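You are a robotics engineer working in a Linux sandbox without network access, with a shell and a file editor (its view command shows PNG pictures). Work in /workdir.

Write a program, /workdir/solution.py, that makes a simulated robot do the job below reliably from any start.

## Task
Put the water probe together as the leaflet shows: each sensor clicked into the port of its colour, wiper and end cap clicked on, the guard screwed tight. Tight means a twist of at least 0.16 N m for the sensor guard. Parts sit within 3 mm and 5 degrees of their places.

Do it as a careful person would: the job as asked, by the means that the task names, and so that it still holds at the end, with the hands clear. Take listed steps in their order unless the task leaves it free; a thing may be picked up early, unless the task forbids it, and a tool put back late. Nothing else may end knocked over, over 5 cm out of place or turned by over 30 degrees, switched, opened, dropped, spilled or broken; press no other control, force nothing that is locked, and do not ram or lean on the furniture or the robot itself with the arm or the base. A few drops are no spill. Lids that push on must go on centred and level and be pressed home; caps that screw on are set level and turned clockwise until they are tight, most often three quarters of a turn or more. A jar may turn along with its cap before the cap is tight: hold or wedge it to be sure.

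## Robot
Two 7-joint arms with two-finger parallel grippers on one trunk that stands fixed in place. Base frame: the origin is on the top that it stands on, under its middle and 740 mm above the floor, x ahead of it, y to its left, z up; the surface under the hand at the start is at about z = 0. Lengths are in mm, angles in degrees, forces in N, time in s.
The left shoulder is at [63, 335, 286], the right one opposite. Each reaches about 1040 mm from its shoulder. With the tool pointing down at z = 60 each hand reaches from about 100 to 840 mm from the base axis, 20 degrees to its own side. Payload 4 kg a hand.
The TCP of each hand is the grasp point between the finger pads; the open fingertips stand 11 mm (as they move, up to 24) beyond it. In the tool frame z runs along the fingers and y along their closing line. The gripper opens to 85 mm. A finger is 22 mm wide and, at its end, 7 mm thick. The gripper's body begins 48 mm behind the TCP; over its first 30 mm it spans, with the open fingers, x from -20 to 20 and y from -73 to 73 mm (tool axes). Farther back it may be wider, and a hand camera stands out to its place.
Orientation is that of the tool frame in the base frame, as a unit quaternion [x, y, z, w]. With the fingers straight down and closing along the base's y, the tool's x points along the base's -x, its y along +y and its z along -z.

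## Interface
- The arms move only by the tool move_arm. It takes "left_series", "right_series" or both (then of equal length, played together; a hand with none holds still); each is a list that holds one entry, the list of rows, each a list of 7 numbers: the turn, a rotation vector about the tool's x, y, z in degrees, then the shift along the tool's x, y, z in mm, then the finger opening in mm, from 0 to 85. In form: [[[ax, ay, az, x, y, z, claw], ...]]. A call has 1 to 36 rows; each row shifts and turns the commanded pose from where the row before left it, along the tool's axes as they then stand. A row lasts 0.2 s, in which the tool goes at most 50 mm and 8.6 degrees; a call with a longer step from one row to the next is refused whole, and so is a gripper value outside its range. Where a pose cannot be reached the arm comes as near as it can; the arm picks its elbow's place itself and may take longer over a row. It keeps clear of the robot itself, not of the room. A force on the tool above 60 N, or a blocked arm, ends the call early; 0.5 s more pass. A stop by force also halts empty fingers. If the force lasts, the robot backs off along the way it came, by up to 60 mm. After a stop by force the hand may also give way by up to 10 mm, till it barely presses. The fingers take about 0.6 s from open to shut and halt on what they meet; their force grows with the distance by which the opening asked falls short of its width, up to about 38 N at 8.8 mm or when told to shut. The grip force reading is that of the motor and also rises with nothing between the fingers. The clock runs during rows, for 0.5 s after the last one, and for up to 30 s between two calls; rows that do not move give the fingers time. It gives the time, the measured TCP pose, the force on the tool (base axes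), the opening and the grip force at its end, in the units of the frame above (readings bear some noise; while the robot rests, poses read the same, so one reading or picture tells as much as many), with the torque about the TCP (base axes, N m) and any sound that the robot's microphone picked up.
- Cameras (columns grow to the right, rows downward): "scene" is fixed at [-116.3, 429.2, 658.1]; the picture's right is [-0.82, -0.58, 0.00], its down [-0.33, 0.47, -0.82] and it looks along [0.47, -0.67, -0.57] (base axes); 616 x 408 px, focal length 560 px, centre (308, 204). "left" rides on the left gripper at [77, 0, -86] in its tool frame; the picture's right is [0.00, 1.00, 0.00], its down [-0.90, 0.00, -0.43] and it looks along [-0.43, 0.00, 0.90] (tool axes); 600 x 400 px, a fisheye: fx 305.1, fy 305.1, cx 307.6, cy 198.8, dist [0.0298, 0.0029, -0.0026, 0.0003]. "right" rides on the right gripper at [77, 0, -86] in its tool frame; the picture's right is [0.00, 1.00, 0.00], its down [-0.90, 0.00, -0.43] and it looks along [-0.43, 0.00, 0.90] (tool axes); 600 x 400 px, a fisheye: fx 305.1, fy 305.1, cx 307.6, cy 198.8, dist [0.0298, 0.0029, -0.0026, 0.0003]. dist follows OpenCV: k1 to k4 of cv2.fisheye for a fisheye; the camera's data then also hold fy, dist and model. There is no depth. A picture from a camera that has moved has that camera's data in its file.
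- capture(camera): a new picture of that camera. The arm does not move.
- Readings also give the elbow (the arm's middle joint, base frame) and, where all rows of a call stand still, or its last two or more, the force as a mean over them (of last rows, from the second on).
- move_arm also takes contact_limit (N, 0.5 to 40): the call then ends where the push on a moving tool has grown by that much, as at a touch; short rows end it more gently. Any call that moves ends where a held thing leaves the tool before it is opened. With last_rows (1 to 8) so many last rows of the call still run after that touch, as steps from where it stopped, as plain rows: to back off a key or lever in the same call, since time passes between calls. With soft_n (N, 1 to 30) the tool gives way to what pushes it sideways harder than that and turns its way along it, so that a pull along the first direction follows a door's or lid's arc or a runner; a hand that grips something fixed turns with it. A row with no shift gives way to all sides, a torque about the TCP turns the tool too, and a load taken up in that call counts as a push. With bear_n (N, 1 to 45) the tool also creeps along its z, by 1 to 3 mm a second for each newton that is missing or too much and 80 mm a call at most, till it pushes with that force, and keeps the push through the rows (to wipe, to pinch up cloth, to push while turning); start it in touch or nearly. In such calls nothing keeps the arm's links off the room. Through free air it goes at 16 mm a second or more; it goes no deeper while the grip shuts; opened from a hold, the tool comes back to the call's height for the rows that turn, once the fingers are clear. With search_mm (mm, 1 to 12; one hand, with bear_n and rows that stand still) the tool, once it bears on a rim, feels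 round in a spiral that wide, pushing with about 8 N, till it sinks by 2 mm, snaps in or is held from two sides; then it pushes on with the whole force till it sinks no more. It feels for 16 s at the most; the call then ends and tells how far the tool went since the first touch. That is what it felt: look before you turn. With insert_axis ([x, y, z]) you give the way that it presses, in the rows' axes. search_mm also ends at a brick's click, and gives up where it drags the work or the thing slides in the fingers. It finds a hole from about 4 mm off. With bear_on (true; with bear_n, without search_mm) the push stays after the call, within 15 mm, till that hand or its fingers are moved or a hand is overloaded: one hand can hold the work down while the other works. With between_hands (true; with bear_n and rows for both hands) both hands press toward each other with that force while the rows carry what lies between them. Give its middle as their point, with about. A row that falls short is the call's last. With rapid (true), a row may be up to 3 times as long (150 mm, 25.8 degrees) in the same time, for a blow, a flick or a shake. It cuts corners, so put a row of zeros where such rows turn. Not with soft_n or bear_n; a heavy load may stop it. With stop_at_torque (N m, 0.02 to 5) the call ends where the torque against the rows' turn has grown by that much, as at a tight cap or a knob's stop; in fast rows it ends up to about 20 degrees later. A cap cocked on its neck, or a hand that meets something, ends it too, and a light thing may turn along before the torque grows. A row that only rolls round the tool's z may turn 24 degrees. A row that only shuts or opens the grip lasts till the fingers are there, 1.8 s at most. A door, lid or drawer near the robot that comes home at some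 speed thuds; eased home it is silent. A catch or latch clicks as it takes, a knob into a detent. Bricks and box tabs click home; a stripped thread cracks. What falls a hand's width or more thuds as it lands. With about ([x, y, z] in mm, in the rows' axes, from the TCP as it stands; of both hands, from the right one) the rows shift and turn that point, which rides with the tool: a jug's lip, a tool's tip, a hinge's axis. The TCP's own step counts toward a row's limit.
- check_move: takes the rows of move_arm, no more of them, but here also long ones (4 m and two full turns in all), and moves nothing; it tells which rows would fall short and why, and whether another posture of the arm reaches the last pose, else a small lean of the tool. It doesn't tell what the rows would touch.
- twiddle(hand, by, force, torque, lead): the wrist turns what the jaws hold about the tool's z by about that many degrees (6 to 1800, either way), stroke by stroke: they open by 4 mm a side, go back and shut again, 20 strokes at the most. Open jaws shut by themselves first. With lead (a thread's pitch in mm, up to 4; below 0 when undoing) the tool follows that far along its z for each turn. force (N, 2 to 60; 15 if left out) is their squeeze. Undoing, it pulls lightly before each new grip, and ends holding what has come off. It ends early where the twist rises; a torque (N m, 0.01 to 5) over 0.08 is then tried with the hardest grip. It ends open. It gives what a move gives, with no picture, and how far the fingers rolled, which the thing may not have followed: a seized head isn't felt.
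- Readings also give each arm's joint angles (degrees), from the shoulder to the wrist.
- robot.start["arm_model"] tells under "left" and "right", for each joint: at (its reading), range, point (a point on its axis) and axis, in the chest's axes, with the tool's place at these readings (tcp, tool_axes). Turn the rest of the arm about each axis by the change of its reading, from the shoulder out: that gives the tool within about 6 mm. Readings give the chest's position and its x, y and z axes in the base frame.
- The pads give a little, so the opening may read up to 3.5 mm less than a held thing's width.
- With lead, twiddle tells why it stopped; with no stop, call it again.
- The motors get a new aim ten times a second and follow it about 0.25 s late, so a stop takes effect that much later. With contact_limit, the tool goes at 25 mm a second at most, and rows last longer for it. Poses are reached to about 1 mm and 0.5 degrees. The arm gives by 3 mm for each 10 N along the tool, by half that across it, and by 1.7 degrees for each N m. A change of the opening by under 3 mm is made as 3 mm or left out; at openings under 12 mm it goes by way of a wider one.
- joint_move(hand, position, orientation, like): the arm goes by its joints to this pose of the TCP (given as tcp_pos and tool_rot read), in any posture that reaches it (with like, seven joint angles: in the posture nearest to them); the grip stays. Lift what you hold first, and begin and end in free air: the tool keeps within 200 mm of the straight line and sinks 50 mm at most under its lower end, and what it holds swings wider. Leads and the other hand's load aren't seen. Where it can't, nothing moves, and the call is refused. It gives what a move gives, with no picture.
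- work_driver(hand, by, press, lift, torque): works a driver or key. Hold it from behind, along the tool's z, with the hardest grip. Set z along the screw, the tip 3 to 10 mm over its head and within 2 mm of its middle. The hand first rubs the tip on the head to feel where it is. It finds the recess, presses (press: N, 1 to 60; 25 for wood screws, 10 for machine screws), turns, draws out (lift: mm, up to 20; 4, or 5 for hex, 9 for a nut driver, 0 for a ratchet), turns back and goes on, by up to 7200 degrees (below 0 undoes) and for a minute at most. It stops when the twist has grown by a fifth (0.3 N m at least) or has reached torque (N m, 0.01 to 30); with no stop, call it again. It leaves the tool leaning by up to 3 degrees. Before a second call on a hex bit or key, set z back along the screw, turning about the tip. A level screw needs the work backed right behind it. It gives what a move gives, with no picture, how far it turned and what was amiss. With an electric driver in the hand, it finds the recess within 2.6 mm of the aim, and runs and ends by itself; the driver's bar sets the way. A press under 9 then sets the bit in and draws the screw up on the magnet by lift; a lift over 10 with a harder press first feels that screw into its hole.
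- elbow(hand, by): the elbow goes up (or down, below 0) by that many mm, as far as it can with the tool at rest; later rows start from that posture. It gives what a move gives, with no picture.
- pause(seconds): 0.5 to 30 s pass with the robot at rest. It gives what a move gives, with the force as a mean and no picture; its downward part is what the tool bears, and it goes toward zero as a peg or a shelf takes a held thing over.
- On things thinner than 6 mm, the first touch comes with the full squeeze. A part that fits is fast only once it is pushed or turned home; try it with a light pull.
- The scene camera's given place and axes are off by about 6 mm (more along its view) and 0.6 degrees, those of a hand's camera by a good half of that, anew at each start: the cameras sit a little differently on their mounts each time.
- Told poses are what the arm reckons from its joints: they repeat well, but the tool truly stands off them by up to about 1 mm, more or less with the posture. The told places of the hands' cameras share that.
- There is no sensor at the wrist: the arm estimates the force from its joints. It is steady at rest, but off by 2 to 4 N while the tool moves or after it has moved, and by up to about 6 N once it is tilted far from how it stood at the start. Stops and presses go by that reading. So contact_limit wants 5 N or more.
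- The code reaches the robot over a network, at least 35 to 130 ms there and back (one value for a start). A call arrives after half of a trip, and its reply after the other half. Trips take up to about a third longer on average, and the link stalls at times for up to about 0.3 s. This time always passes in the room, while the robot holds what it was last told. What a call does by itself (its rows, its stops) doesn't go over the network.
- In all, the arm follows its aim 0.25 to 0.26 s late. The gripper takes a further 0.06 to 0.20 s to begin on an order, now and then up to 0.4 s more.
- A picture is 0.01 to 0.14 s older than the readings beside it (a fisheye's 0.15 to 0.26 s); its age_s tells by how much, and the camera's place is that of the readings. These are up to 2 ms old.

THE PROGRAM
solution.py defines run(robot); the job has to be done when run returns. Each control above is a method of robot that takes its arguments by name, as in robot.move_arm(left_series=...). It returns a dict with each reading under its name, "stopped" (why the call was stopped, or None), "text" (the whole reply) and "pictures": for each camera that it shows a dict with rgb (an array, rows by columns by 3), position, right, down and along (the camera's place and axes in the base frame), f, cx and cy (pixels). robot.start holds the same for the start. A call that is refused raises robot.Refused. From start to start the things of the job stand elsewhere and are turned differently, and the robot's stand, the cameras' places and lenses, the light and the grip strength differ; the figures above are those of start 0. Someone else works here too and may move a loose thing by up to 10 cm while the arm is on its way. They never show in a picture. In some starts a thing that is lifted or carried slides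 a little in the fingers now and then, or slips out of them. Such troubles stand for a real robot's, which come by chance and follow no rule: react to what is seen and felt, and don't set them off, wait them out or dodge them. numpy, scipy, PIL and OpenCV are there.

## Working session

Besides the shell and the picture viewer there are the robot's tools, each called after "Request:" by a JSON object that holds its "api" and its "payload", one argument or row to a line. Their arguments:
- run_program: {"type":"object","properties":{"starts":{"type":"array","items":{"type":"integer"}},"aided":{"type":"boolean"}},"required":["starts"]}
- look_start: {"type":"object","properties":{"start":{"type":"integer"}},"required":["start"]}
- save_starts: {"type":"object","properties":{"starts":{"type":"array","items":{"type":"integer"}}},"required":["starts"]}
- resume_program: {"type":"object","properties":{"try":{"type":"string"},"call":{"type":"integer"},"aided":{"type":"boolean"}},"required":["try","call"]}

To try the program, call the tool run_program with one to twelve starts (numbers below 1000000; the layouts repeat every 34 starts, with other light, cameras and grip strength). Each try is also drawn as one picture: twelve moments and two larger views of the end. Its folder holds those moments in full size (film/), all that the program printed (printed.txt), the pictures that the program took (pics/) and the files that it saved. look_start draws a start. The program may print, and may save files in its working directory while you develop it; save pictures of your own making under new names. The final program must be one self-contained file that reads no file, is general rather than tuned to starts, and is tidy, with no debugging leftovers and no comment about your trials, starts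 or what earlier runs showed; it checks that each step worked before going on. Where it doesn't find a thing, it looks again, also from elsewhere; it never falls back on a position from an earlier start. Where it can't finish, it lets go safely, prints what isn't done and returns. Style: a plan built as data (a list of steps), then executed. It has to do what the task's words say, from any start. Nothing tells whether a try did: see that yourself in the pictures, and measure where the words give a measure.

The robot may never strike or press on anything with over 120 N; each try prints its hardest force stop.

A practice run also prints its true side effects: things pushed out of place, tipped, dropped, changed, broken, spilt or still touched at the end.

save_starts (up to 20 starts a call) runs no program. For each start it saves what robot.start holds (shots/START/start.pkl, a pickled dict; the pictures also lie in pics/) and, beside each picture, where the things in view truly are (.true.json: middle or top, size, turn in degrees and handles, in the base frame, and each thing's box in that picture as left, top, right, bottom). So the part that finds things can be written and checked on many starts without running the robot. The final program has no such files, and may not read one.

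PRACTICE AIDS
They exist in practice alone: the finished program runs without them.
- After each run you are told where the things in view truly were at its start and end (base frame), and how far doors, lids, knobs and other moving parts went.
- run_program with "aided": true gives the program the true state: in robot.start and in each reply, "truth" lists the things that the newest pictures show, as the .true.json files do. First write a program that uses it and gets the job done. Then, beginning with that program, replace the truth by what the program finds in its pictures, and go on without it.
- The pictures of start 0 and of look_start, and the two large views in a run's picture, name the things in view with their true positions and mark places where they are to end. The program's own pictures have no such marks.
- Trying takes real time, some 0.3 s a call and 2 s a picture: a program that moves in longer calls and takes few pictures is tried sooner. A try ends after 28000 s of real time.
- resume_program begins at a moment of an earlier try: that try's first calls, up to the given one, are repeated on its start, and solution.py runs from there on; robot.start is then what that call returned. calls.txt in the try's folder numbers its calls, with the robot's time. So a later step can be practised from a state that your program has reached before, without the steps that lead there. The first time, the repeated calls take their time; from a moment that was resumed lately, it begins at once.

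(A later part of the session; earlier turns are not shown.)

View /workdir/pics/a.png

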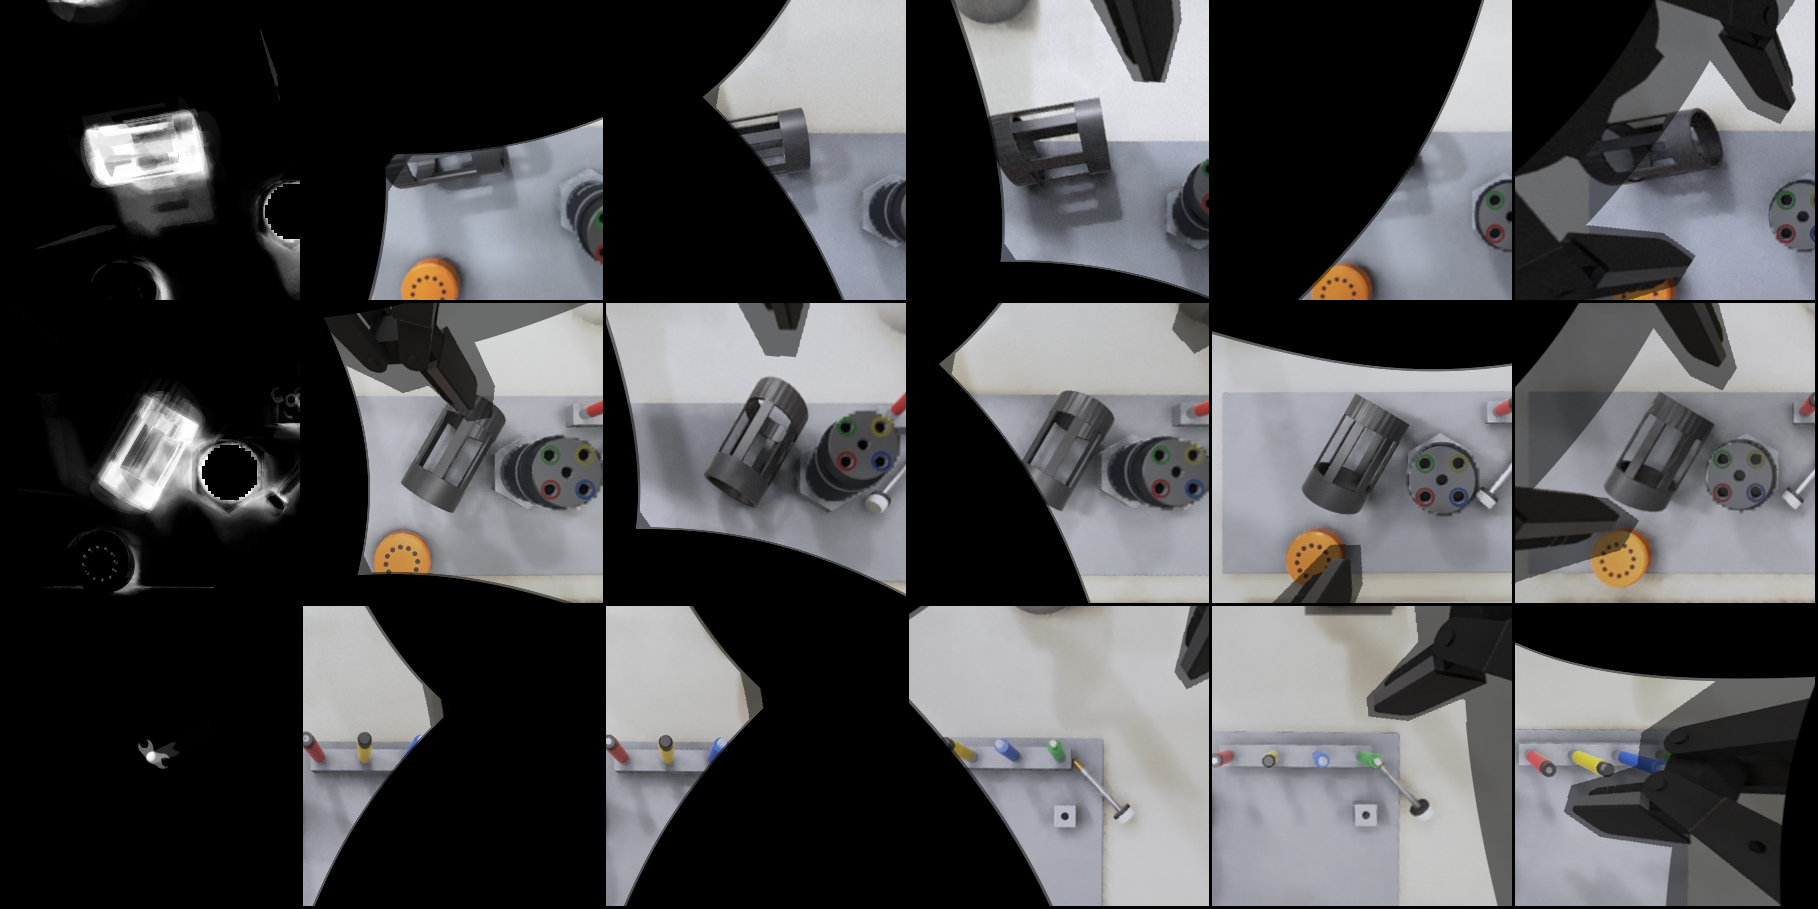

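```bash
cd /workdir; wc -l src/*; cat src/00_head* src/10_geometry* src/15_parts* src/20_kin*
```

```text
   13 src/00_head.py
   78 src/10_geometry.py
   90 src/15_parts.py
  100 src/20_kinematics.py
   74 src/30_solids.py
  258 src/40_arm.py
  129 src/50_view.py
  112 src/53_fit.py
  141 src/55_find.py
  113 src/70_grasp.py
  197 src/75_bench.py
  293 src/80_steps.py
   39 src/90_run.py
 1637 total
"""Put the water probe together: four sensors, the wiper, the guard and the end cap."""

from contextlib import suppress
from dataclasses import dataclass
from itertools import permutations

import cv2
import numpy as np
from scipy import ndimage
from scipy.optimize import least_squares
from scipy.sparse.csgraph import csgraph_from_dense, dijkstra
from scipy.spatial.transform import Rotation

# ---------------------------------------------------------------- geometry

EX, EY, EZ = np.eye(3)
DOWN = np.diag([-1.0, 1.0, -1.0])


def unit(v):
    v = np.asarray(v, float)
    return v / np.linalg.norm(v, axis=-1, keepdims=True)


def wrap(degrees):
    return (degrees + 180.0) % 360.0 - 180.0


def angle_between(a, b):
    return float(np.degrees(np.arccos(np.clip(unit(a) @ unit(b), -1, 1))))


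def turn(axis, degrees):
    """Rotation matrices about one axis, for one angle or an array of angles."""
    x, y, z = unit(axis)
    k = np.array([[0, -z, y], [z, 0, -x], [-y, x, 0]])
    a = np.radians(degrees)[..., None, None]
    return np.eye(3) + np.sin(a) * k + (1 - np.cos(a)) * (k @ k)


def frame(rot=np.eye(3), pos=(0, 0, 0)):
    t = np.eye(4)
    t[:3, :3], t[:3, 3] = rot, pos
    return t


def shifted(t, shift):
    return frame(t[:3, :3], t[:3, 3] + shift)


def nudge(six):
    """The frame of a shift (mm) and a rotation vector (degrees)."""
    return frame(Rotation.from_rotvec(six[3:], degrees=True).as_matrix(), six[:3])


def carry(t, points):
    return np.asarray(points, float) @ t[:3, :3].T + t[:3, 3]


def axis_frame(foot, axis):
    """A frame at foot with z along axis and y level."""
    z = unit(axis)
    y = unit(np.cross(EZ, z)) if abs(z[2]) < 0.9 else unit(np.cross(z, EX))
    return frame(np.array([np.cross(y, z), y, z]).T, foot)


def between(a, b, share):
    """The frame part of the way from a to b."""
    spin = Rotation.from_matrix(a[:3, :3].T @ b[:3, :3]).as_rotvec()
    return frame(a[:3, :3] @ Rotation.from_rotvec(spin * share).as_matrix(),
                 a[:3, 3] + share * (b[:3, 3] - a[:3, 3]))


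def inverse(t):
    return frame(t[:3, :3].T, -t[:3, :3].T @ t[:3, 3])


def upright(place):
    return place[2, 2] > 0.9


def swing(a, b):
    """The least rotation that takes direction a to direction b."""
    return Rotation.align_vectors([b], [a])[0].as_matrix()


def cone(tilt, headings):
    """Directions that lean by tilt from straight down."""
    return turn(EZ, np.array(headings, float)) @ turn(EY, -tilt) @ -EZ


# ---------------------------------------------------------------- the kit

PLUG = 12.0     # the length of a plug


@dataclass(frozen=True)
class Part:
    """A turned part. Heights run along its axis from the foot, the end that goes on first."""

    name: str
    profile: tuple      # (from height, to height, radius, colour) for each section
    hold: float         # the height at which the fingers take it
    seat: float         # the height of its foot over the probe's top when it is home
    port: str = "centre"

    @property
    def length(self):
        return self.profile[-1][1]

    @property
    def held_section(self):
        return next(section for section in self.profile if section[0] <= self.hold < section[1])

    @property
    def width(self):
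        return 2 * self.held_section[2]

    @property
    def plug(self):
        """How deep it sinks into a socket."""
        return PLUG * (self.profile[0][3] == "gold")

    def solids(self, place, bars=True):
        solids = Solids()
        for low, high, radius, colour in self.profile:
            if bars or colour != "bars":
                solids.add_rod(*carry(place, [low * EZ, high * EZ]), radius, colour)
        return solids

    def balls(self, place):
        """Balls that fill the part."""
        balls = []
        for low, high, radius, _ in self.profile:
            size = min(radius, (high - low) / 2, 8)
            ring = turn(EZ, np.arange(0, 360, 30.0)) @ EX * (radius - size) if radius > size + 1 else np.zeros((1, 3))
            for z in np.linspace(low + size, high - size, int((high - low) / size / 1.5) + 1):
                balls += [(*point, size) for point in carry(place, ring + z * EZ)]
        return np.array(balls)

    def resting(self, place, ground):
        """The frame near place at which the part rests on the ground."""
        def heights(points):
            eye = place[:3, 3] + 1e5 * EZ
            return eye[2] - ground.hit(eye, unit(points - eye))[0]

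        middle = carry(place, self.length / 2 * EZ)
        if upright(place):
            return frame(pos=(*middle[:2], heights(middle[None])[0] - self.plug))
        belly = np.vstack([radius * turn(EZ, np.arange(-32, 33, 8.0)) @ EX + (z - self.length / 2) * EZ
                           for low, high, radius, _ in self.profile for z in np.linspace(low, high, 12)])
        pitches = np.arange(-14, 14.1, 0.5)
        rots = axis_frame(middle, place[:3, 2])[:3, :3] @ turn(EY, pitches)
        points = belly @ rots.transpose(0, 2, 1) + middle
        lifts = (heights(points) - points[..., 2]).max(axis=1)
        best = np.argmin(lifts + 0.12 * np.abs(pitches))
        return frame(rots[best], middle + lifts[best] * EZ - self.length / 2 * rots[best][:, 2])


def sensor(colour, *head):
    profile = ((0, PLUG, 3.4, "gold"), (PLUG, 22, 5.9, "steel"), (22, 60, 5.9, colour), *head)
    return Part(f"{colour} sensor", profile, hold=50, seat=-PLUG, port=colour)


RED = sensor("red", (60, 66, 5.3, "black"))
BLUE = sensor("blue")
GREEN = sensor("green", (60, 68, 3.1, "steel"))
YELLOW = sensor("yellow", (60, 65.5, 5.3, "black"), (65.5, 67, 4.2, "steel"))
SENSORS = (RED, BLUE, GREEN, YELLOW)
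WIPER = Part("wiper", ((0, PLUG, 3.4, "gold"), (PLUG, 20, 4.8, "steel"), (20, 70.5, 3.2, "steel"),
                       (70.5, 75, 10.6, "black"), (75, 84, 10.8, "white")), hold=77, seat=-PLUG)
GUARD = Part("guard", ((0, 20, 29, "black"), (20, 74, 28, "bars"), (74, 96, 29, "black")), hold=85, seat=-13)
CAP = Part("end cap", ((0, 7, 25.5, "orange"), (7, 18, 29, "orange")), hold=13.5, seat=76)
PARTS = (*SENSORS, WIPER, GUARD, CAP)

BOARD_HALF = (100.0, 240.0)
BOARD_TOP = 8.0
PROBE_TOP = 83.2
PORT_RADIUS = 17.9


# ---------------------------------------------------------------- the robot's shape

CAMERA = frame(np.array([[0, 1, 0], [-0.9026, 0, -0.4305], [-0.4305, 0, 0.9026]]).T, (77, 0, -86))
PAD_WIDTH = 22.0


def fingertip(opening):
    """How far the fingertips stand beyond the TCP."""
    return 24.0 - 57.0 + np.sqrt(57.0 ** 2 - ((opening - 12.0) / 2) ** 2)


def hand_balls(opening):
    """Balls (x, y, z, radius in the tool frame) that fill the hand, the fingers first."""
    h, t = opening / 2, fingertip(opening)
    finger = [(x, h + 3.5, t - z, 3.5) for x in (-7.5, 0, 7.5) for z in (3.5, 10, 17, 24, 31)]
    finger += [(x, h + y, t - 0.5, 0.5) for x in (-10.5, 10.5) for y in (0.5, 6.5)]
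    finger += [(x, h + 8, t - z, 5) for x in (-4, 4) for z in (12, 20, 28)]
    outer = np.array([56 + opening / 8, -62 - opening / 4.5])
    for x in (-6, 6):
        finger += [(x, h + 9, t - 40, 9), (x, h + 23, t - 47, 11), (x, *outer, 13),
                   (x, *(outer + (h + 23, t - 47)) / 2, 13), (x, h / 2 + 11, t / 2 - 52, 13)]
    finger = np.array(finger)
    body = [(0, y, -67, 21) for y in (-24, -8, 8, 24)] + [(0, y, -90, 26) for y in (-20, 20)]
    body += [(0, 0, z, 43) for z in (-120, -150, -185, -220, -255)]
    body += [(-42, y, z, 19) for y in (-8, 8) for z in (-90, -108)]
    body += [(84, 0, -95, 22), (55, 0, -112, 12)] + [(63, y, -151, 23) for y in (-27, 0, 27)]
    return np.vstack([finger, finger * (1, -1, 1, 1), body])


class Kinematics:
    """Forward and inverse kinematics of one arm, whose axes at zero are upright and level in turn."""

    def __init__(self, model, chest):
        self.limits = np.array(model["range"], float)
        self.points = np.array(model["point"], float) + chest
        self.axes = unit(model["axis"])
        self.tcp = np.array(model["tcp"], float) + chest
        self.tool = np.array(model["tool_axes"], float).T
        points, tools, axes = self.forward(-np.array([model["at"]], float))
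        self.points, self.axes = points[0], np.round(axes[0])
        self.tcp, self.tool = tools[0, :3, 3], np.round(tools[0, :3, :3])
        self.signs = self.axes.sum(axis=1)
        self.shoulder = np.array([*self.points[0, :2], self.points[1, 2]])

    def forward(self, q):
        """Joint points, tool frames and joint axes for an array of postures."""
        rot = np.tile(np.eye(3), (len(q), 1, 1))
        shift = np.zeros((len(q), 3))
        points, axes = [], []
        for i in range(7):
            points.append(rot @ self.points[i] + shift)
            axes.append(rot @ self.axes[i])
            rot = rot @ turn(self.axes[i], q[:, i])
            shift = points[-1] - rot @ self.points[i]
        tools = np.tile(np.eye(4), (len(q), 1, 1))
        tools[:, :3, :3], tools[:, :3, 3] = rot @ self.tool, rot @ self.tcp + shift
        return np.stack(points, 1), tools, np.stack(axes, 1)

    def inverse(self, tool, twists):
        """Postures for a tool frame: four for each angle of joint 3, NaN where there is none."""
        p, rot = self.points, tool[:3, :3]
        upper, fore = p[3, 2] - p[1, 2], p[5, 2] - p[3, 2]
        out, back = p[2, 1] - p[0, 1], p[5, 1] - p[2, 1]
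        w = tool[:3, 3] - rot[:, 2] * (self.tcp[2] - p[5, 2]) - self.shoulder
        t3 = np.radians(twists * self.signs[2])
        a, b = 2 * upper * fore, 2 * out * fore * np.sin(t3)
        c = w @ w - upper ** 2 - fore ** 2 - out ** 2 - back ** 2 - 2 * out * back * np.cos(t3)
        result = []
        with np.errstate(invalid="ignore"):
            t4 = np.arctan2(b, a) + np.arccos(c / np.hypot(a, b))
            vx = fore * np.sin(t4) * np.cos(t3) - back * np.sin(t3)
            vy = fore * np.sin(t4) * np.sin(t3) + back * np.cos(t3) + out
            vz = upper + fore * np.cos(t4)
            for side in (1, -1):
                ux = side * np.sqrt(w[0] ** 2 + w[1] ** 2 - vy ** 2)
                t1 = np.arctan2(w[1], w[0]) - np.arctan2(vy, ux)
                t2 = np.arctan2(ux, w[2]) - np.arctan2(vx, vz)
                arm = np.degrees([t1, t2, t3, t4])
                m = turn(EZ, arm[0]) @ turn(EY, arm[1]) @ turn(EZ, arm[2]) @ turn(EY, arm[3])
                m = m.transpose(0, 2, 1) @ rot @ self.tool.T
                for flip in (1, -1):
                    wrist = np.degrees([np.arctan2(flip * m[:, 1, 2], flip * m[:, 0, 2]),
                                        flip * np.arccos(np.clip(m[:, 2, 2], -1, 1)),
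                                        np.arctan2(flip * m[:, 2, 1], -flip * m[:, 2, 0])])
                    result.append(wrap(np.vstack([arm, wrist]).T * self.signs))
        return np.vstack(result)

    def margin(self, q):
        """Degrees left to the nearest joint limit (the elbow's count three times, as it sets the reach)."""
        left = np.minimum(q - self.limits[:, 0], self.limits[:, 1] - q) * (1, 1, 1, 3, 1, 1, 1)
        return np.nan_to_num(left.min(axis=-1), nan=-99)

    def link_balls(self, points):
        """Balls along the upper arm and the forearm, for an array of joint points."""
        share = np.linspace(0, 1, 8)[None, 1:, None]
        upper = points[:, 1:2] + share * (points[:, 3:4] - points[:, 1:2])
        fore = points[:, 3:4] + share * (points[:, 5:6] - points[:, 3:4])
        return np.concatenate([upper, fore], 1), np.array([52.0] * 5 + [58, 64, 56, 52, 48, 46, 46, 48, 52])
```

```bash
cd /workdir; cat src/30_solids* src/40_arm* src/50_view*
```

```text
# ---------------------------------------------------------------- what the arms keep clear of


class Solids:
    """Boxes and cylinders, each given by the frame of its middle and its half sizes."""

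    def __init__(self, boxes=(), cylinders=(), colours=()):
        self.boxes, self.cylinders, self.colours = list(boxes), list(cylinders), list(colours)

    def __add__(self, other):
        return Solids(self.boxes + other.boxes, self.cylinders + other.cylinders, self.colours + other.colours)

    def moved(self, motion):
        boxes, cylinders = ([(motion @ t, half) for t, half in group] for group in (self.boxes, self.cylinders))
        return Solids(boxes, cylinders, self.colours)

    def add_box(self, base, low, high):
        low, high = np.array(low, float), np.array(high, float)
        self.boxes.append((base @ frame(pos=(low + high) / 2), (high - low) / 2))

    def add_rod(self, a, b, radius, colour=None):
        a, b = np.array(a, float), np.array(b, float)
        self.colours.append(colour)
        self.cylinders.append((axis_frame((a + b) / 2, b - a), (radius, np.linalg.norm(b - a) / 2)))

    def gap(self, centres, radii):
        """The least distance to any solid for each set of balls [sets, balls, 3]; below 0 inside."""
        flat = centres.reshape(-1, 3).T.astype(np.float32)
        least = np.full(flat.shape[1], 1e4, np.float32)
        for t, half in self.boxes + self.cylinders:
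            rot = t[:3, :3].T.astype(np.float32)
            local = np.abs(rot @ flat - (rot @ t[:3, 3].astype(np.float32))[:, None])
            if len(half) == 2:
                local = np.array([np.sqrt(local[0] ** 2 + local[1] ** 2), local[2]])
            local -= np.array(half, np.float32)[:, None]
            outside = np.sqrt((np.maximum(local, 0) ** 2).sum(axis=0))
            np.minimum(least, outside + np.minimum(local.max(axis=0), 0), out=least)
        return (least.reshape(centres.shape[:-1]) - radii).min(axis=-1)

    def gap_at(self, tools, balls):
        """The least distance of balls that ride with the tool, for each tool frame."""
        tools = np.asarray(tools)
        centres = balls[:, :3] @ tools[:, :3, :3].transpose(0, 2, 1) + tools[:, None, :3, 3]
        return self.gap(centres, balls[:, 3])

    def hit(self, origin, rays):
        """For each ray, the distance to the first solid and that solid's index (cylinders first; -1 for none)."""
        nearest, index = np.full(rays.shape[:-1], np.inf), np.full(rays.shape[:-1], -1)
        for i, (t, half) in enumerate(self.cylinders + self.boxes):
            start, along = (origin - t[:3, 3]) @ t[:3, :3], rays @ t[:3, :3] + 1e-9
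            flat, size = (slice(2, 3), half[1]) if len(half) == 2 else (slice(0, 3), half)
            middle, reach = -start[flat] / along[..., flat], np.abs(size / along[..., flat])
            enter, leave = (middle - reach).max(axis=-1), (middle + reach).min(axis=-1)
            if len(half) == 2:
                square = (along[..., :2] ** 2).sum(axis=-1)
                middle = -(along[..., :2] @ start[:2]) / square
                chord = middle ** 2 - (start[:2] @ start[:2] - half[0] ** 2) / square
                reach = np.sign(chord) * np.sqrt(np.abs(chord))
                enter, leave = np.maximum(enter, middle - reach), np.minimum(leave, middle + reach)
            first = (enter < leave) & (enter > 0) & (enter < nearest)
            nearest[first], index[first] = enter[first], i
        return nearest, index


def trunk():
    """The camera mast between the arms."""
    solids = Solids()
    solids.add_rod((0, 0, 0), (0, 0, 95), 55)
    solids.add_box(frame(), (-115, -35, 75), (90, 35, 110))
    solids.add_rod((0, 0, 90), (-215, 0, 900), 26)
    solids.add_box(frame(), (-290, -110, 780), (-60, 110, 1050))
    return solids


# ---------------------------------------------------------------- moving an arm


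class Setback(Exception):
    """A step did not work out and may be tried again."""


class Arm:
    """One arm: its readings, its moves and the planning of its postures and paths."""

    TWISTS = np.arange(-168.0, 169.0, 8.0)

    def __init__(self, robot, side, state):
        self.robot, self.side, self.state = robot, side, state
        self.kin = Kinematics(robot.start["arm_model"][side], np.array(robot.start["chest position"]))
        self.opening = float(np.clip(self.read("gripper_width"), 0, 85))
        self.other = None
        self.rest = self.posture
        self.part = None        # what the fingers hold
        self.held = None        # its frame in the tool's
        self.mount = np.eye(4)  # how the camera sits off its told place
        self.calibrated = False

    def read(self, name):
        return np.array(self.state[f"{self.side}_{name}"], float)

    @property
    def tool(self):
        return frame(Rotation.from_quat(self.read("tool_rot")).as_matrix(), self.read("tcp_pos"))

    @property
    def posture(self):
        return self.read("joint angles")

    def call(self, control, **arguments):
        try:
            reply = getattr(self.robot, control)(**arguments)
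        except self.robot.Refused as refusal:
            raise Setback(f"{control} was refused: {refusal}") from None
        self.state.update(reply)
        self.state["clicked"] |= "snap" in str(reply.get("heard"))
        trace(self, control, arguments, reply)  # DEV
        return reply

    def capture(self):
        view = View(self.call("capture", camera=self.side)["pictures"][self.side], self)
        trace_view(view)  # DEV
        return view

    def rows_to(self, goal, step):
        """Rows for a straight move to a tool frame, at step mm a row."""
        start = self.tool
        spin = Rotation.from_matrix(start[:3, :3].T @ goal[:3, :3]).as_rotvec(degrees=True)
        shift = goal[:3, 3] - start[:3, 3]
        count = int(np.clip(np.ceil(max(np.linalg.norm(shift) / step, np.linalg.norm(spin) / 5)), 1, 34))
        return [[*spin / count, *between(start, goal, i / count)[:3, :3].T @ shift / count, self.opening]
                for i in range(count)]

    def play(self, rows, **options):
        rows = [[float(value) for value in row] for row in rows]
        return self.call("move_arm", **{f"{self.side}_series": [rows]}, **options)

    def still(self, count):
        return [[0, 0, 0, 0, 0, 0, self.opening]] * count

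    def slide(self, goal, step=20.0, **options):
        return self.play(self.rows_to(goal, step), **options)

    def rise(self, height, step=12.0):
        return self.slide(shifted(self.tool, height * EZ), step)

    def feel(self, goal, step):
        """Go straight to a tool frame, unless something is touched first. Tells whether that happened."""
        return bool(self.slide(goal, step, contact_limit=6)["stopped"])

    def settle(self, goal):
        """Go to a tool frame through free air, and take out what error is left."""
        for _ in range(3):
            self.feel(goal, 4)
            if np.linalg.norm((goal - self.tool)[:2, 3]) < 0.5:
                break

    def set_opening(self, opening):
        self.opening = float(opening)
        return self.play(self.still(2))

    def check_hold(self):
        if abs(self.read("gripper_width") - self.part.width) > 4:
            raise Setback(f"the {self.part.name} is not in the fingers")

    def aligned(self, goal):
        """The tool frame, turned the least, that brings the held part's foot and axis to those of goal."""
        rot = swing((self.tool @ self.held)[:3, 2], goal[:3, 2]) @ self.tool[:3, :3]
        return frame(rot, goal[:3, 3] - rot @ self.held[:3, 3])

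    def above(self, goal):
        """How far the held part's foot is above that of goal."""
        return (self.tool @ self.held)[2, 3] - goal[2, 3]

    def solids(self, posture):
        """The trunk and this arm in a posture, as an obstacle for the other arm."""
        points, tool = (values[0] for values in self.kin.forward(posture[None])[:2])
        solids = trunk() + self.column()
        for a, b, radius in ((points[1], points[3], 62), (points[3], points[5], 56), (points[5], tool[:3, 3], 50)):
            solids.add_rod(a - 50 * unit(b - a), b + 50 * unit(b - a), radius)
        solids.add_box(tool, (-56, -78, -175), (105, 78, 25))
        return solids

    def column(self):
        solids = Solids()
        foot = self.kin.shoulder * (1, 1, 0)
        solids.add_rod(foot, foot + 200 * EZ, 52)
        solids.add_rod(foot + 200 * EZ, self.kin.shoulder + 50 * EZ, 68)
        return solids

    def link_gap(self, q, room, others):
        """Clearance of the links from the room, and of the whole arm from the robot itself."""
        points, tools, _ = self.kin.forward(q)
        centres, radii = self.kin.link_balls(points)
        gap = np.minimum((room + others).gap(centres, radii), self.column().gap(centres[:, 7:], radii[7:]))
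        hand = np.array([(0, -35, -40, 55), (0, 35, -40, 55), (0, 0, -100, 60), (70, 0, -100, 35),
                         (55, 0, -150, 50), (0, 0, -170, 45), (0, 0, -240, 45)], float)
        gap = np.minimum(gap, (others + self.column()).gap_at(tools, hand))
        held = hand[:, :3] @ tools[:, :3, :3].transpose(0, 2, 1) + tools[:, None, :3, 3]
        apart = np.linalg.norm(held[:, :, None] - centres[:, None, :5], axis=-1) - hand[:, 3:] - radii[:5]
        return np.minimum(gap, apart.min(axis=(1, 2)))

    def best_posture(self, tools, room, near=None):
        """The cost and the posture at the first of these tool frames from which all are reached."""
        q = np.array([self.kin.inverse(tool, self.TWISTS) for tool in tools])
        margin = self.kin.margin(q).min(axis=0)
        sweep = np.nan_to_num(np.abs(q - q[0]), nan=999).max(axis=(0, 2))
        usable = (margin > 5) & (sweep < 70)
        if not usable.any():
            return np.inf, None
        q, margin, sweep = q[:, usable], margin[usable], sweep[usable]
        gap = self.link_gap(q.reshape(-1, 7), room, self.other.solids(self.other.rest)).reshape(len(tools), -1).min(axis=0)
        elbow = self.kin.forward(q[-1])[0][:, 3, 2]
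        travel = np.abs(q[0] - (self.posture if near is None else near))
        cost = (np.maximum(30 - margin, 0) + np.maximum(60 - gap, 0) / 2 + np.maximum(560 - elbow, 0) / 12
                + np.maximum(22 - np.abs(q[:, :, 5]).min(axis=0), 0) / 2 + np.maximum(35 - q[:, :, 3].min(axis=0), 0)
                + sweep / 8 + travel.max(axis=1) / 14 + travel.sum(axis=1) / 60)
        cost[gap < 15] = np.inf
        best = np.argmin(cost)
        return cost[best], q[0, best]

    def clearance(self, q, room):
        """The least gap of the arm, the hand and its load, and the tool's place, for each posture."""
        tools = self.kin.forward(q)[1]
        balls = hand_balls(np.clip(self.read("gripper_width"), 0, 85))
        if self.part:
            balls = np.vstack([balls, self.part.balls(self.held)])
        links = self.link_gap(q, room, self.other.solids(self.other.posture))
        return np.minimum(room.gap_at(tools, balls), links), tools[:, :3, 3]

    def path_cost(self, a, b, room, spare):
        """The cost of the straight way between two postures; infinite where it comes too near anything."""
        span = np.abs(b - a).max()
        q = a + np.linspace(0, 1, int(span / 2.5) + 2)[:, None] * (b - a)
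        gap, tcp = self.clearance(q, room)
        if (gap < spare(q)).any():
            return np.inf
        way = np.linalg.norm(np.diff(tcp, axis=0), axis=1)
        return span / 2 + (way * self.height_cost(tcp[1:, 2])).sum()

    def height_cost(self, z):
        """The cost of a millimetre of way: a load is carried low."""
        return (1 + np.maximum(z - 180, 0) / (60 if self.part else 400)) / 5

    def waypoints(self, ends, spread, random):
        """Postures over the straight way between two others, and some scattered about it."""
        tools = self.kin.forward(ends)[1]
        found = []
        for share in (0, 0.2, 0.4, 0.6, 0.8, 1):
            middle = ends[0] + share * (ends[1] - ends[0])
            turned = self.kin.forward(middle[None])[1][0]
            for rise in (15, 40, 80, 140):
                straight = shifted(between(*tools, share), rise * EZ)
                for tool in (straight, frame(turned[:3, :3], straight[:3, 3]))[:1 + (0 < share < 1)]:
                    q = self.kin.inverse(tool, self.TWISTS)
                    away = np.where(self.kin.margin(q) > 5, np.abs(q - middle).sum(axis=1), np.inf)
                    found += [q[np.argmin(away)]] if away.min() < np.inf else []
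        scattered = ends[0] + random.uniform(0, 1, (900, 1)) * (ends[1] - ends[0])
        scattered += random.normal(0, spread, (900, 7)) * random.uniform(0.3, 1, (900, 1))
        scattered = scattered[self.kin.margin(scattered) > 6]
        tcp = self.kin.forward(scattered)[1][:, :3, 3]
        detour = np.linalg.norm(tcp[:, None] - tools[:, :3, 3], axis=-1).sum(axis=1)
        return np.vstack([*found, scattered[np.argsort(detour)[:350]]])

    def plan_path(self, goal, room):
        """Postures from the present one to goal with free straight ways between them."""
        ends = np.array([self.posture, goal])
        end_gaps = self.clearance(ends, room)[0]

        def spare(q):
            return np.minimum((end_gaps - 2 + np.abs(q[:, None] - ends).max(axis=2) * 0.6).min(axis=1), 24)

        direct = self.path_cost(*ends, room, spare)
        if direct < 150:
            return [goal]
        random = np.random.default_rng(0)
        for spread in (20, 45, 75, 110):
            nodes = self.waypoints(ends, spread, random)
            nodes = np.vstack([ends, nodes[self.clearance(nodes, room)[0] > spare(nodes) + 4]])
            cost, path = self.search(nodes, room, spare)
            if min(cost, direct) < np.inf:
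                return path if cost < direct else [goal]
        raise Setback(f"the {self.side} arm finds no free way")

    def search(self, nodes, room, spare):
        """The cheapest way from the first node to the second; ways are checked only as they are needed."""
        tcp = self.kin.forward(nodes)[1][:, :3, 3]
        span = np.abs(nodes[:, None] - nodes).max(axis=2)
        costs = span / 2 + np.linalg.norm(tcp[:, None] - tcp, axis=2) * self.height_cost((tcp[:, None, 2] + tcp[:, 2]) / 2)
        costs = 1.25 * costs + 8
        near = np.argsort(np.argsort(costs, axis=1), axis=1) < 14
        costs[~(near | near.T)] = np.inf
        checked = set()
        while len(checked) < 350:
            totals, before = dijkstra(csgraph_from_dense(costs, null_value=np.inf), indices=1, return_predecessors=True)
            if totals[0] == np.inf:
                break
            way = [0]
            while way[-1] != 1:
                way.append(before[way[-1]])
            fresh = [(i, j) for i, j in zip(way, way[1:]) if (i, j) not in checked]
            if not fresh:
                return self.straighten(list(nodes[way]), room, spare)
            for i, j in fresh:
                checked |= {(i, j), (j, i)}
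                costs[i, j] = costs[j, i] = self.path_cost(nodes[i], nodes[j], room, spare) + 8
        return np.inf, None

    def straighten(self, path, room, spare):
        """The cost and the postures of the cheapest way that leaves out postures of a path."""
        best = [(0.0, [])]
        for j in range(1, len(path)):
            best.append(min(((best[i][0] + self.path_cost(path[i], path[j], room, spare) + 8, best[i][1] + [path[j]])
                             for i in range(j)), key=lambda way: way[0]))
        return best[-1]

    def travel(self, goal, room):
        """Go to a posture through free air, in short joint moves."""
        if goal is None:
            raise Setback(f"the {self.side} arm does not reach there")
        start = self.posture
        for via in self.plan_path(goal, room):
            count = int(np.abs(via - start).max() / 60) + 1
            for i in range(1, count + 1):
                q = start + (via - start) * i / count
                tool = self.kin.forward(q[None])[1][0]
                reply = self.call("joint_move", hand=self.side, position=tool[:3, 3].tolist(), like=q.tolist(),
                                  orientation=Rotation.from_matrix(tool[:3, :3]).as_quat().tolist())
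                if reply["stopped"]:
                    raise Setback(f"the {self.side} arm was stopped: {reply['stopped']}")
            start = via


# ---------------------------------------------------------------- pictures


HUES = {"red": (0, 13, 0.42), "orange": (24, 15, 0.45), "gold": (39, 14, 0.35), "yellow": (49, 14, 0.42),
        "green": (128, 42, 0.28), "blue": (226, 22, 0.36)}      # hue, its spread, least saturation


def ramp(value, low, high):
    return np.clip((value - low) / (high - low), 0, 1)


def hue_of(rgb):
    r, g, b = np.moveaxis(rgb, -1, 0)
    return np.degrees(np.arctan2(1.732 * (g - b), 2 * r - g - b))


def likeness(rgb, colour):
    """From 0 to 1, how well balanced pixels suit a colour."""
    top = rgb.max(axis=-1)
    saturation = (top - rgb.min(axis=-1)) / (top + 0.06)
    if colour in HUES:
        hue, spread, least = HUES[colour]
        off = np.abs(wrap(hue_of(rgb) - hue))
        return ramp(off, 1.4 * spread, 0.7 * spread) * ramp(saturation, least - 0.1, least + 0.1)
    plain = ramp(saturation, 0.42, 0.28) if colour != "any" else np.ones_like(top)
    return plain * {"black": ramp(top, 0.55, 0.33), "white": ramp(top, 0.55, 0.95)}.get(colour, 1.0)


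class View:
    """A picture, balanced so that its lighter plain pixels are white, with its camera.
    A hand camera's place is corrected by its arm's mount, and its fingers are masked."""

    def __init__(self, picture, arm=None):
        self.picture, self.arm = picture, arm
        self.rgb = picture["rgb"].astype(np.float32)
        pixels = self.rgb[::4, ::4].reshape(-1, 3)
        light = pixels.min(axis=1)
        self.rgb /= np.median(pixels[light >= np.median(light)], axis=0) + 1
        axes = Rotation.from_matrix(np.array([picture[name] for name in ("right", "down", "along")]).T)
        self.told = frame(axes.as_matrix(), picture["position"])
        self.focal = np.array([picture["f"], picture.get("fy", picture["f"])])
        self.centre = np.array([picture["cx"], picture["cy"]]) - 0.5
        self.dist = picture.get("dist")
        self.open = np.zeros(self.rgb.shape[:2], np.float32)
        self.open[3:-3, 3:-3] = 1
        if arm:
            self.mask_hand(float(np.clip(arm.read("gripper_width"), 0, 85)))

    def mask_hand(self, opening):
        camera, h, t = CAMERA @ self.arm.mount, opening / 2, fingertip(opening)
        margin = 0.5 if self.arm.calibrated else 3.5
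        fingers = [[(x, y, z) for x in (-11, 11) for y, z in outline] for outline in (
            [(h - margin, t + margin), (h + 8 + margin, t + margin), (h - margin, t - 38), (h + 17, t - 38)],
            [(h - 3, t - 34), (h + 34, t - 34), (h / 2 + 80, -70), (h / 2 - 3, -62)])]
        palm = [(x, y, z) for x in (-20, 20) for y in (-45, 45) for z in (-46, -80)]
        for corners in [palm] + fingers + [np.array(finger) * (1, -1, 1) for finger in fingers]:
            hull = cv2.convexHull(self.project(corners, camera).astype(np.int32))
            cv2.fillConvexPoly(self.open, hull, 0)
        rows, columns = np.indices(self.open.shape)
        self.open[np.hypot(columns - self.centre[0], rows - self.centre[1]) > 1.1 * self.focal[0]] = 0

    @property
    def camera(self):
        return self.told @ self.arm.mount if self.arm else self.told

    def bend(self, angle):
        """The distance from the picture's centre, in focal lengths, of a ray at this angle."""
        if self.dist is None:
            return np.tan(np.minimum(angle, 1.5))
        return angle * np.polyval([*self.dist[::-1], 1.0], angle ** 2)

    def project(self, points, camera=None):
        camera = self.camera if camera is None else camera
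        local = (np.asarray(points, float) - camera[:3, 3]) @ camera[:3, :3]
        radius = np.hypot(local[..., 0], local[..., 1]) + 1e-9
        scale = self.bend(np.minimum(np.arctan2(radius, local[..., 2]), 1.6)) / radius
        return self.centre + self.focal * local[..., :2] * scale[..., None]

    def rays(self, pixels):
        flat = (np.asarray(pixels, float) - self.centre) / self.focal
        radius = np.linalg.norm(flat, axis=-1, keepdims=True) + 1e-9
        table = np.linspace(0, 1.45, 600)
        angle = np.interp(radius, self.bend(table), table)
        return np.concatenate([np.sin(angle) * flat / radius, np.cos(angle)], -1) @ self.camera[:3, :3].T

    @staticmethod
    def sample(image, pixels):
        """The image at a grid of pixel places [rows, columns, 2]; zero outside."""
        return cv2.remap(image, pixels.astype(np.float32), None, cv2.INTER_LINEAR)


class Patch:
    """A level grid of points, for looking at a picture as if from straight above."""

    def __init__(self, low, high, z, step):
        self.step = step
        x, y = np.meshgrid(np.arange(low[0], high[0], step), np.arange(low[1], high[1], step), indexing="ij")
        self.points = np.stack([x, y, np.full(x.shape, float(z))], -1)

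    def of(self, view):
        return view.sample(view.rgb, view.project(self.points))

    def seen(self, view, blocks):
        """From 0 to 1, where the view shows the grid, with no solid in the way."""
        origin, coarse = view.camera[:3, 3], self.points[::3, ::3]
        free = blocks.hit(origin, unit(coarse - origin))[0] > np.linalg.norm(coarse - origin, axis=-1)
        free = cv2.resize(free.astype(np.float32), self.points.shape[1::-1])
        return free * view.sample(view.open, view.project(self.points))

    def offsets(self, reach):
        """The x and y offsets over a square kernel."""
        line = np.arange(-int(reach / self.step), int(reach / self.step) + 1) * self.step
        return np.meshgrid(line, line, indexing="ij")

    def peak(self, score):
        """The point of the highest score, between grid points, and that score."""
        i, j = np.unravel_index(np.argmax(score[1:-1, 1:-1]), np.array(score.shape) - 2)
        point, middle = self.points[i + 1, j + 1].copy(), score[i + 1, j + 1]
        for k, (a, b) in enumerate([(score[i, j + 1], score[i + 2, j + 1]), (score[i + 1, j], score[i + 1, j + 2])]):
            point[k] += self.step * np.clip(0.5 * (a - b) / min(a + b - 2 * middle, -1e-9), -1, 1)
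        return point, float(middle)


def mean_over(image, mask):
    """At each place, the mean of the image over the mask centred there."""
    kernel = mask.astype(np.float32)
    return cv2.filter2D(image, -1, kernel / kernel.sum(), borderType=cv2.BORDER_CONSTANT)
```

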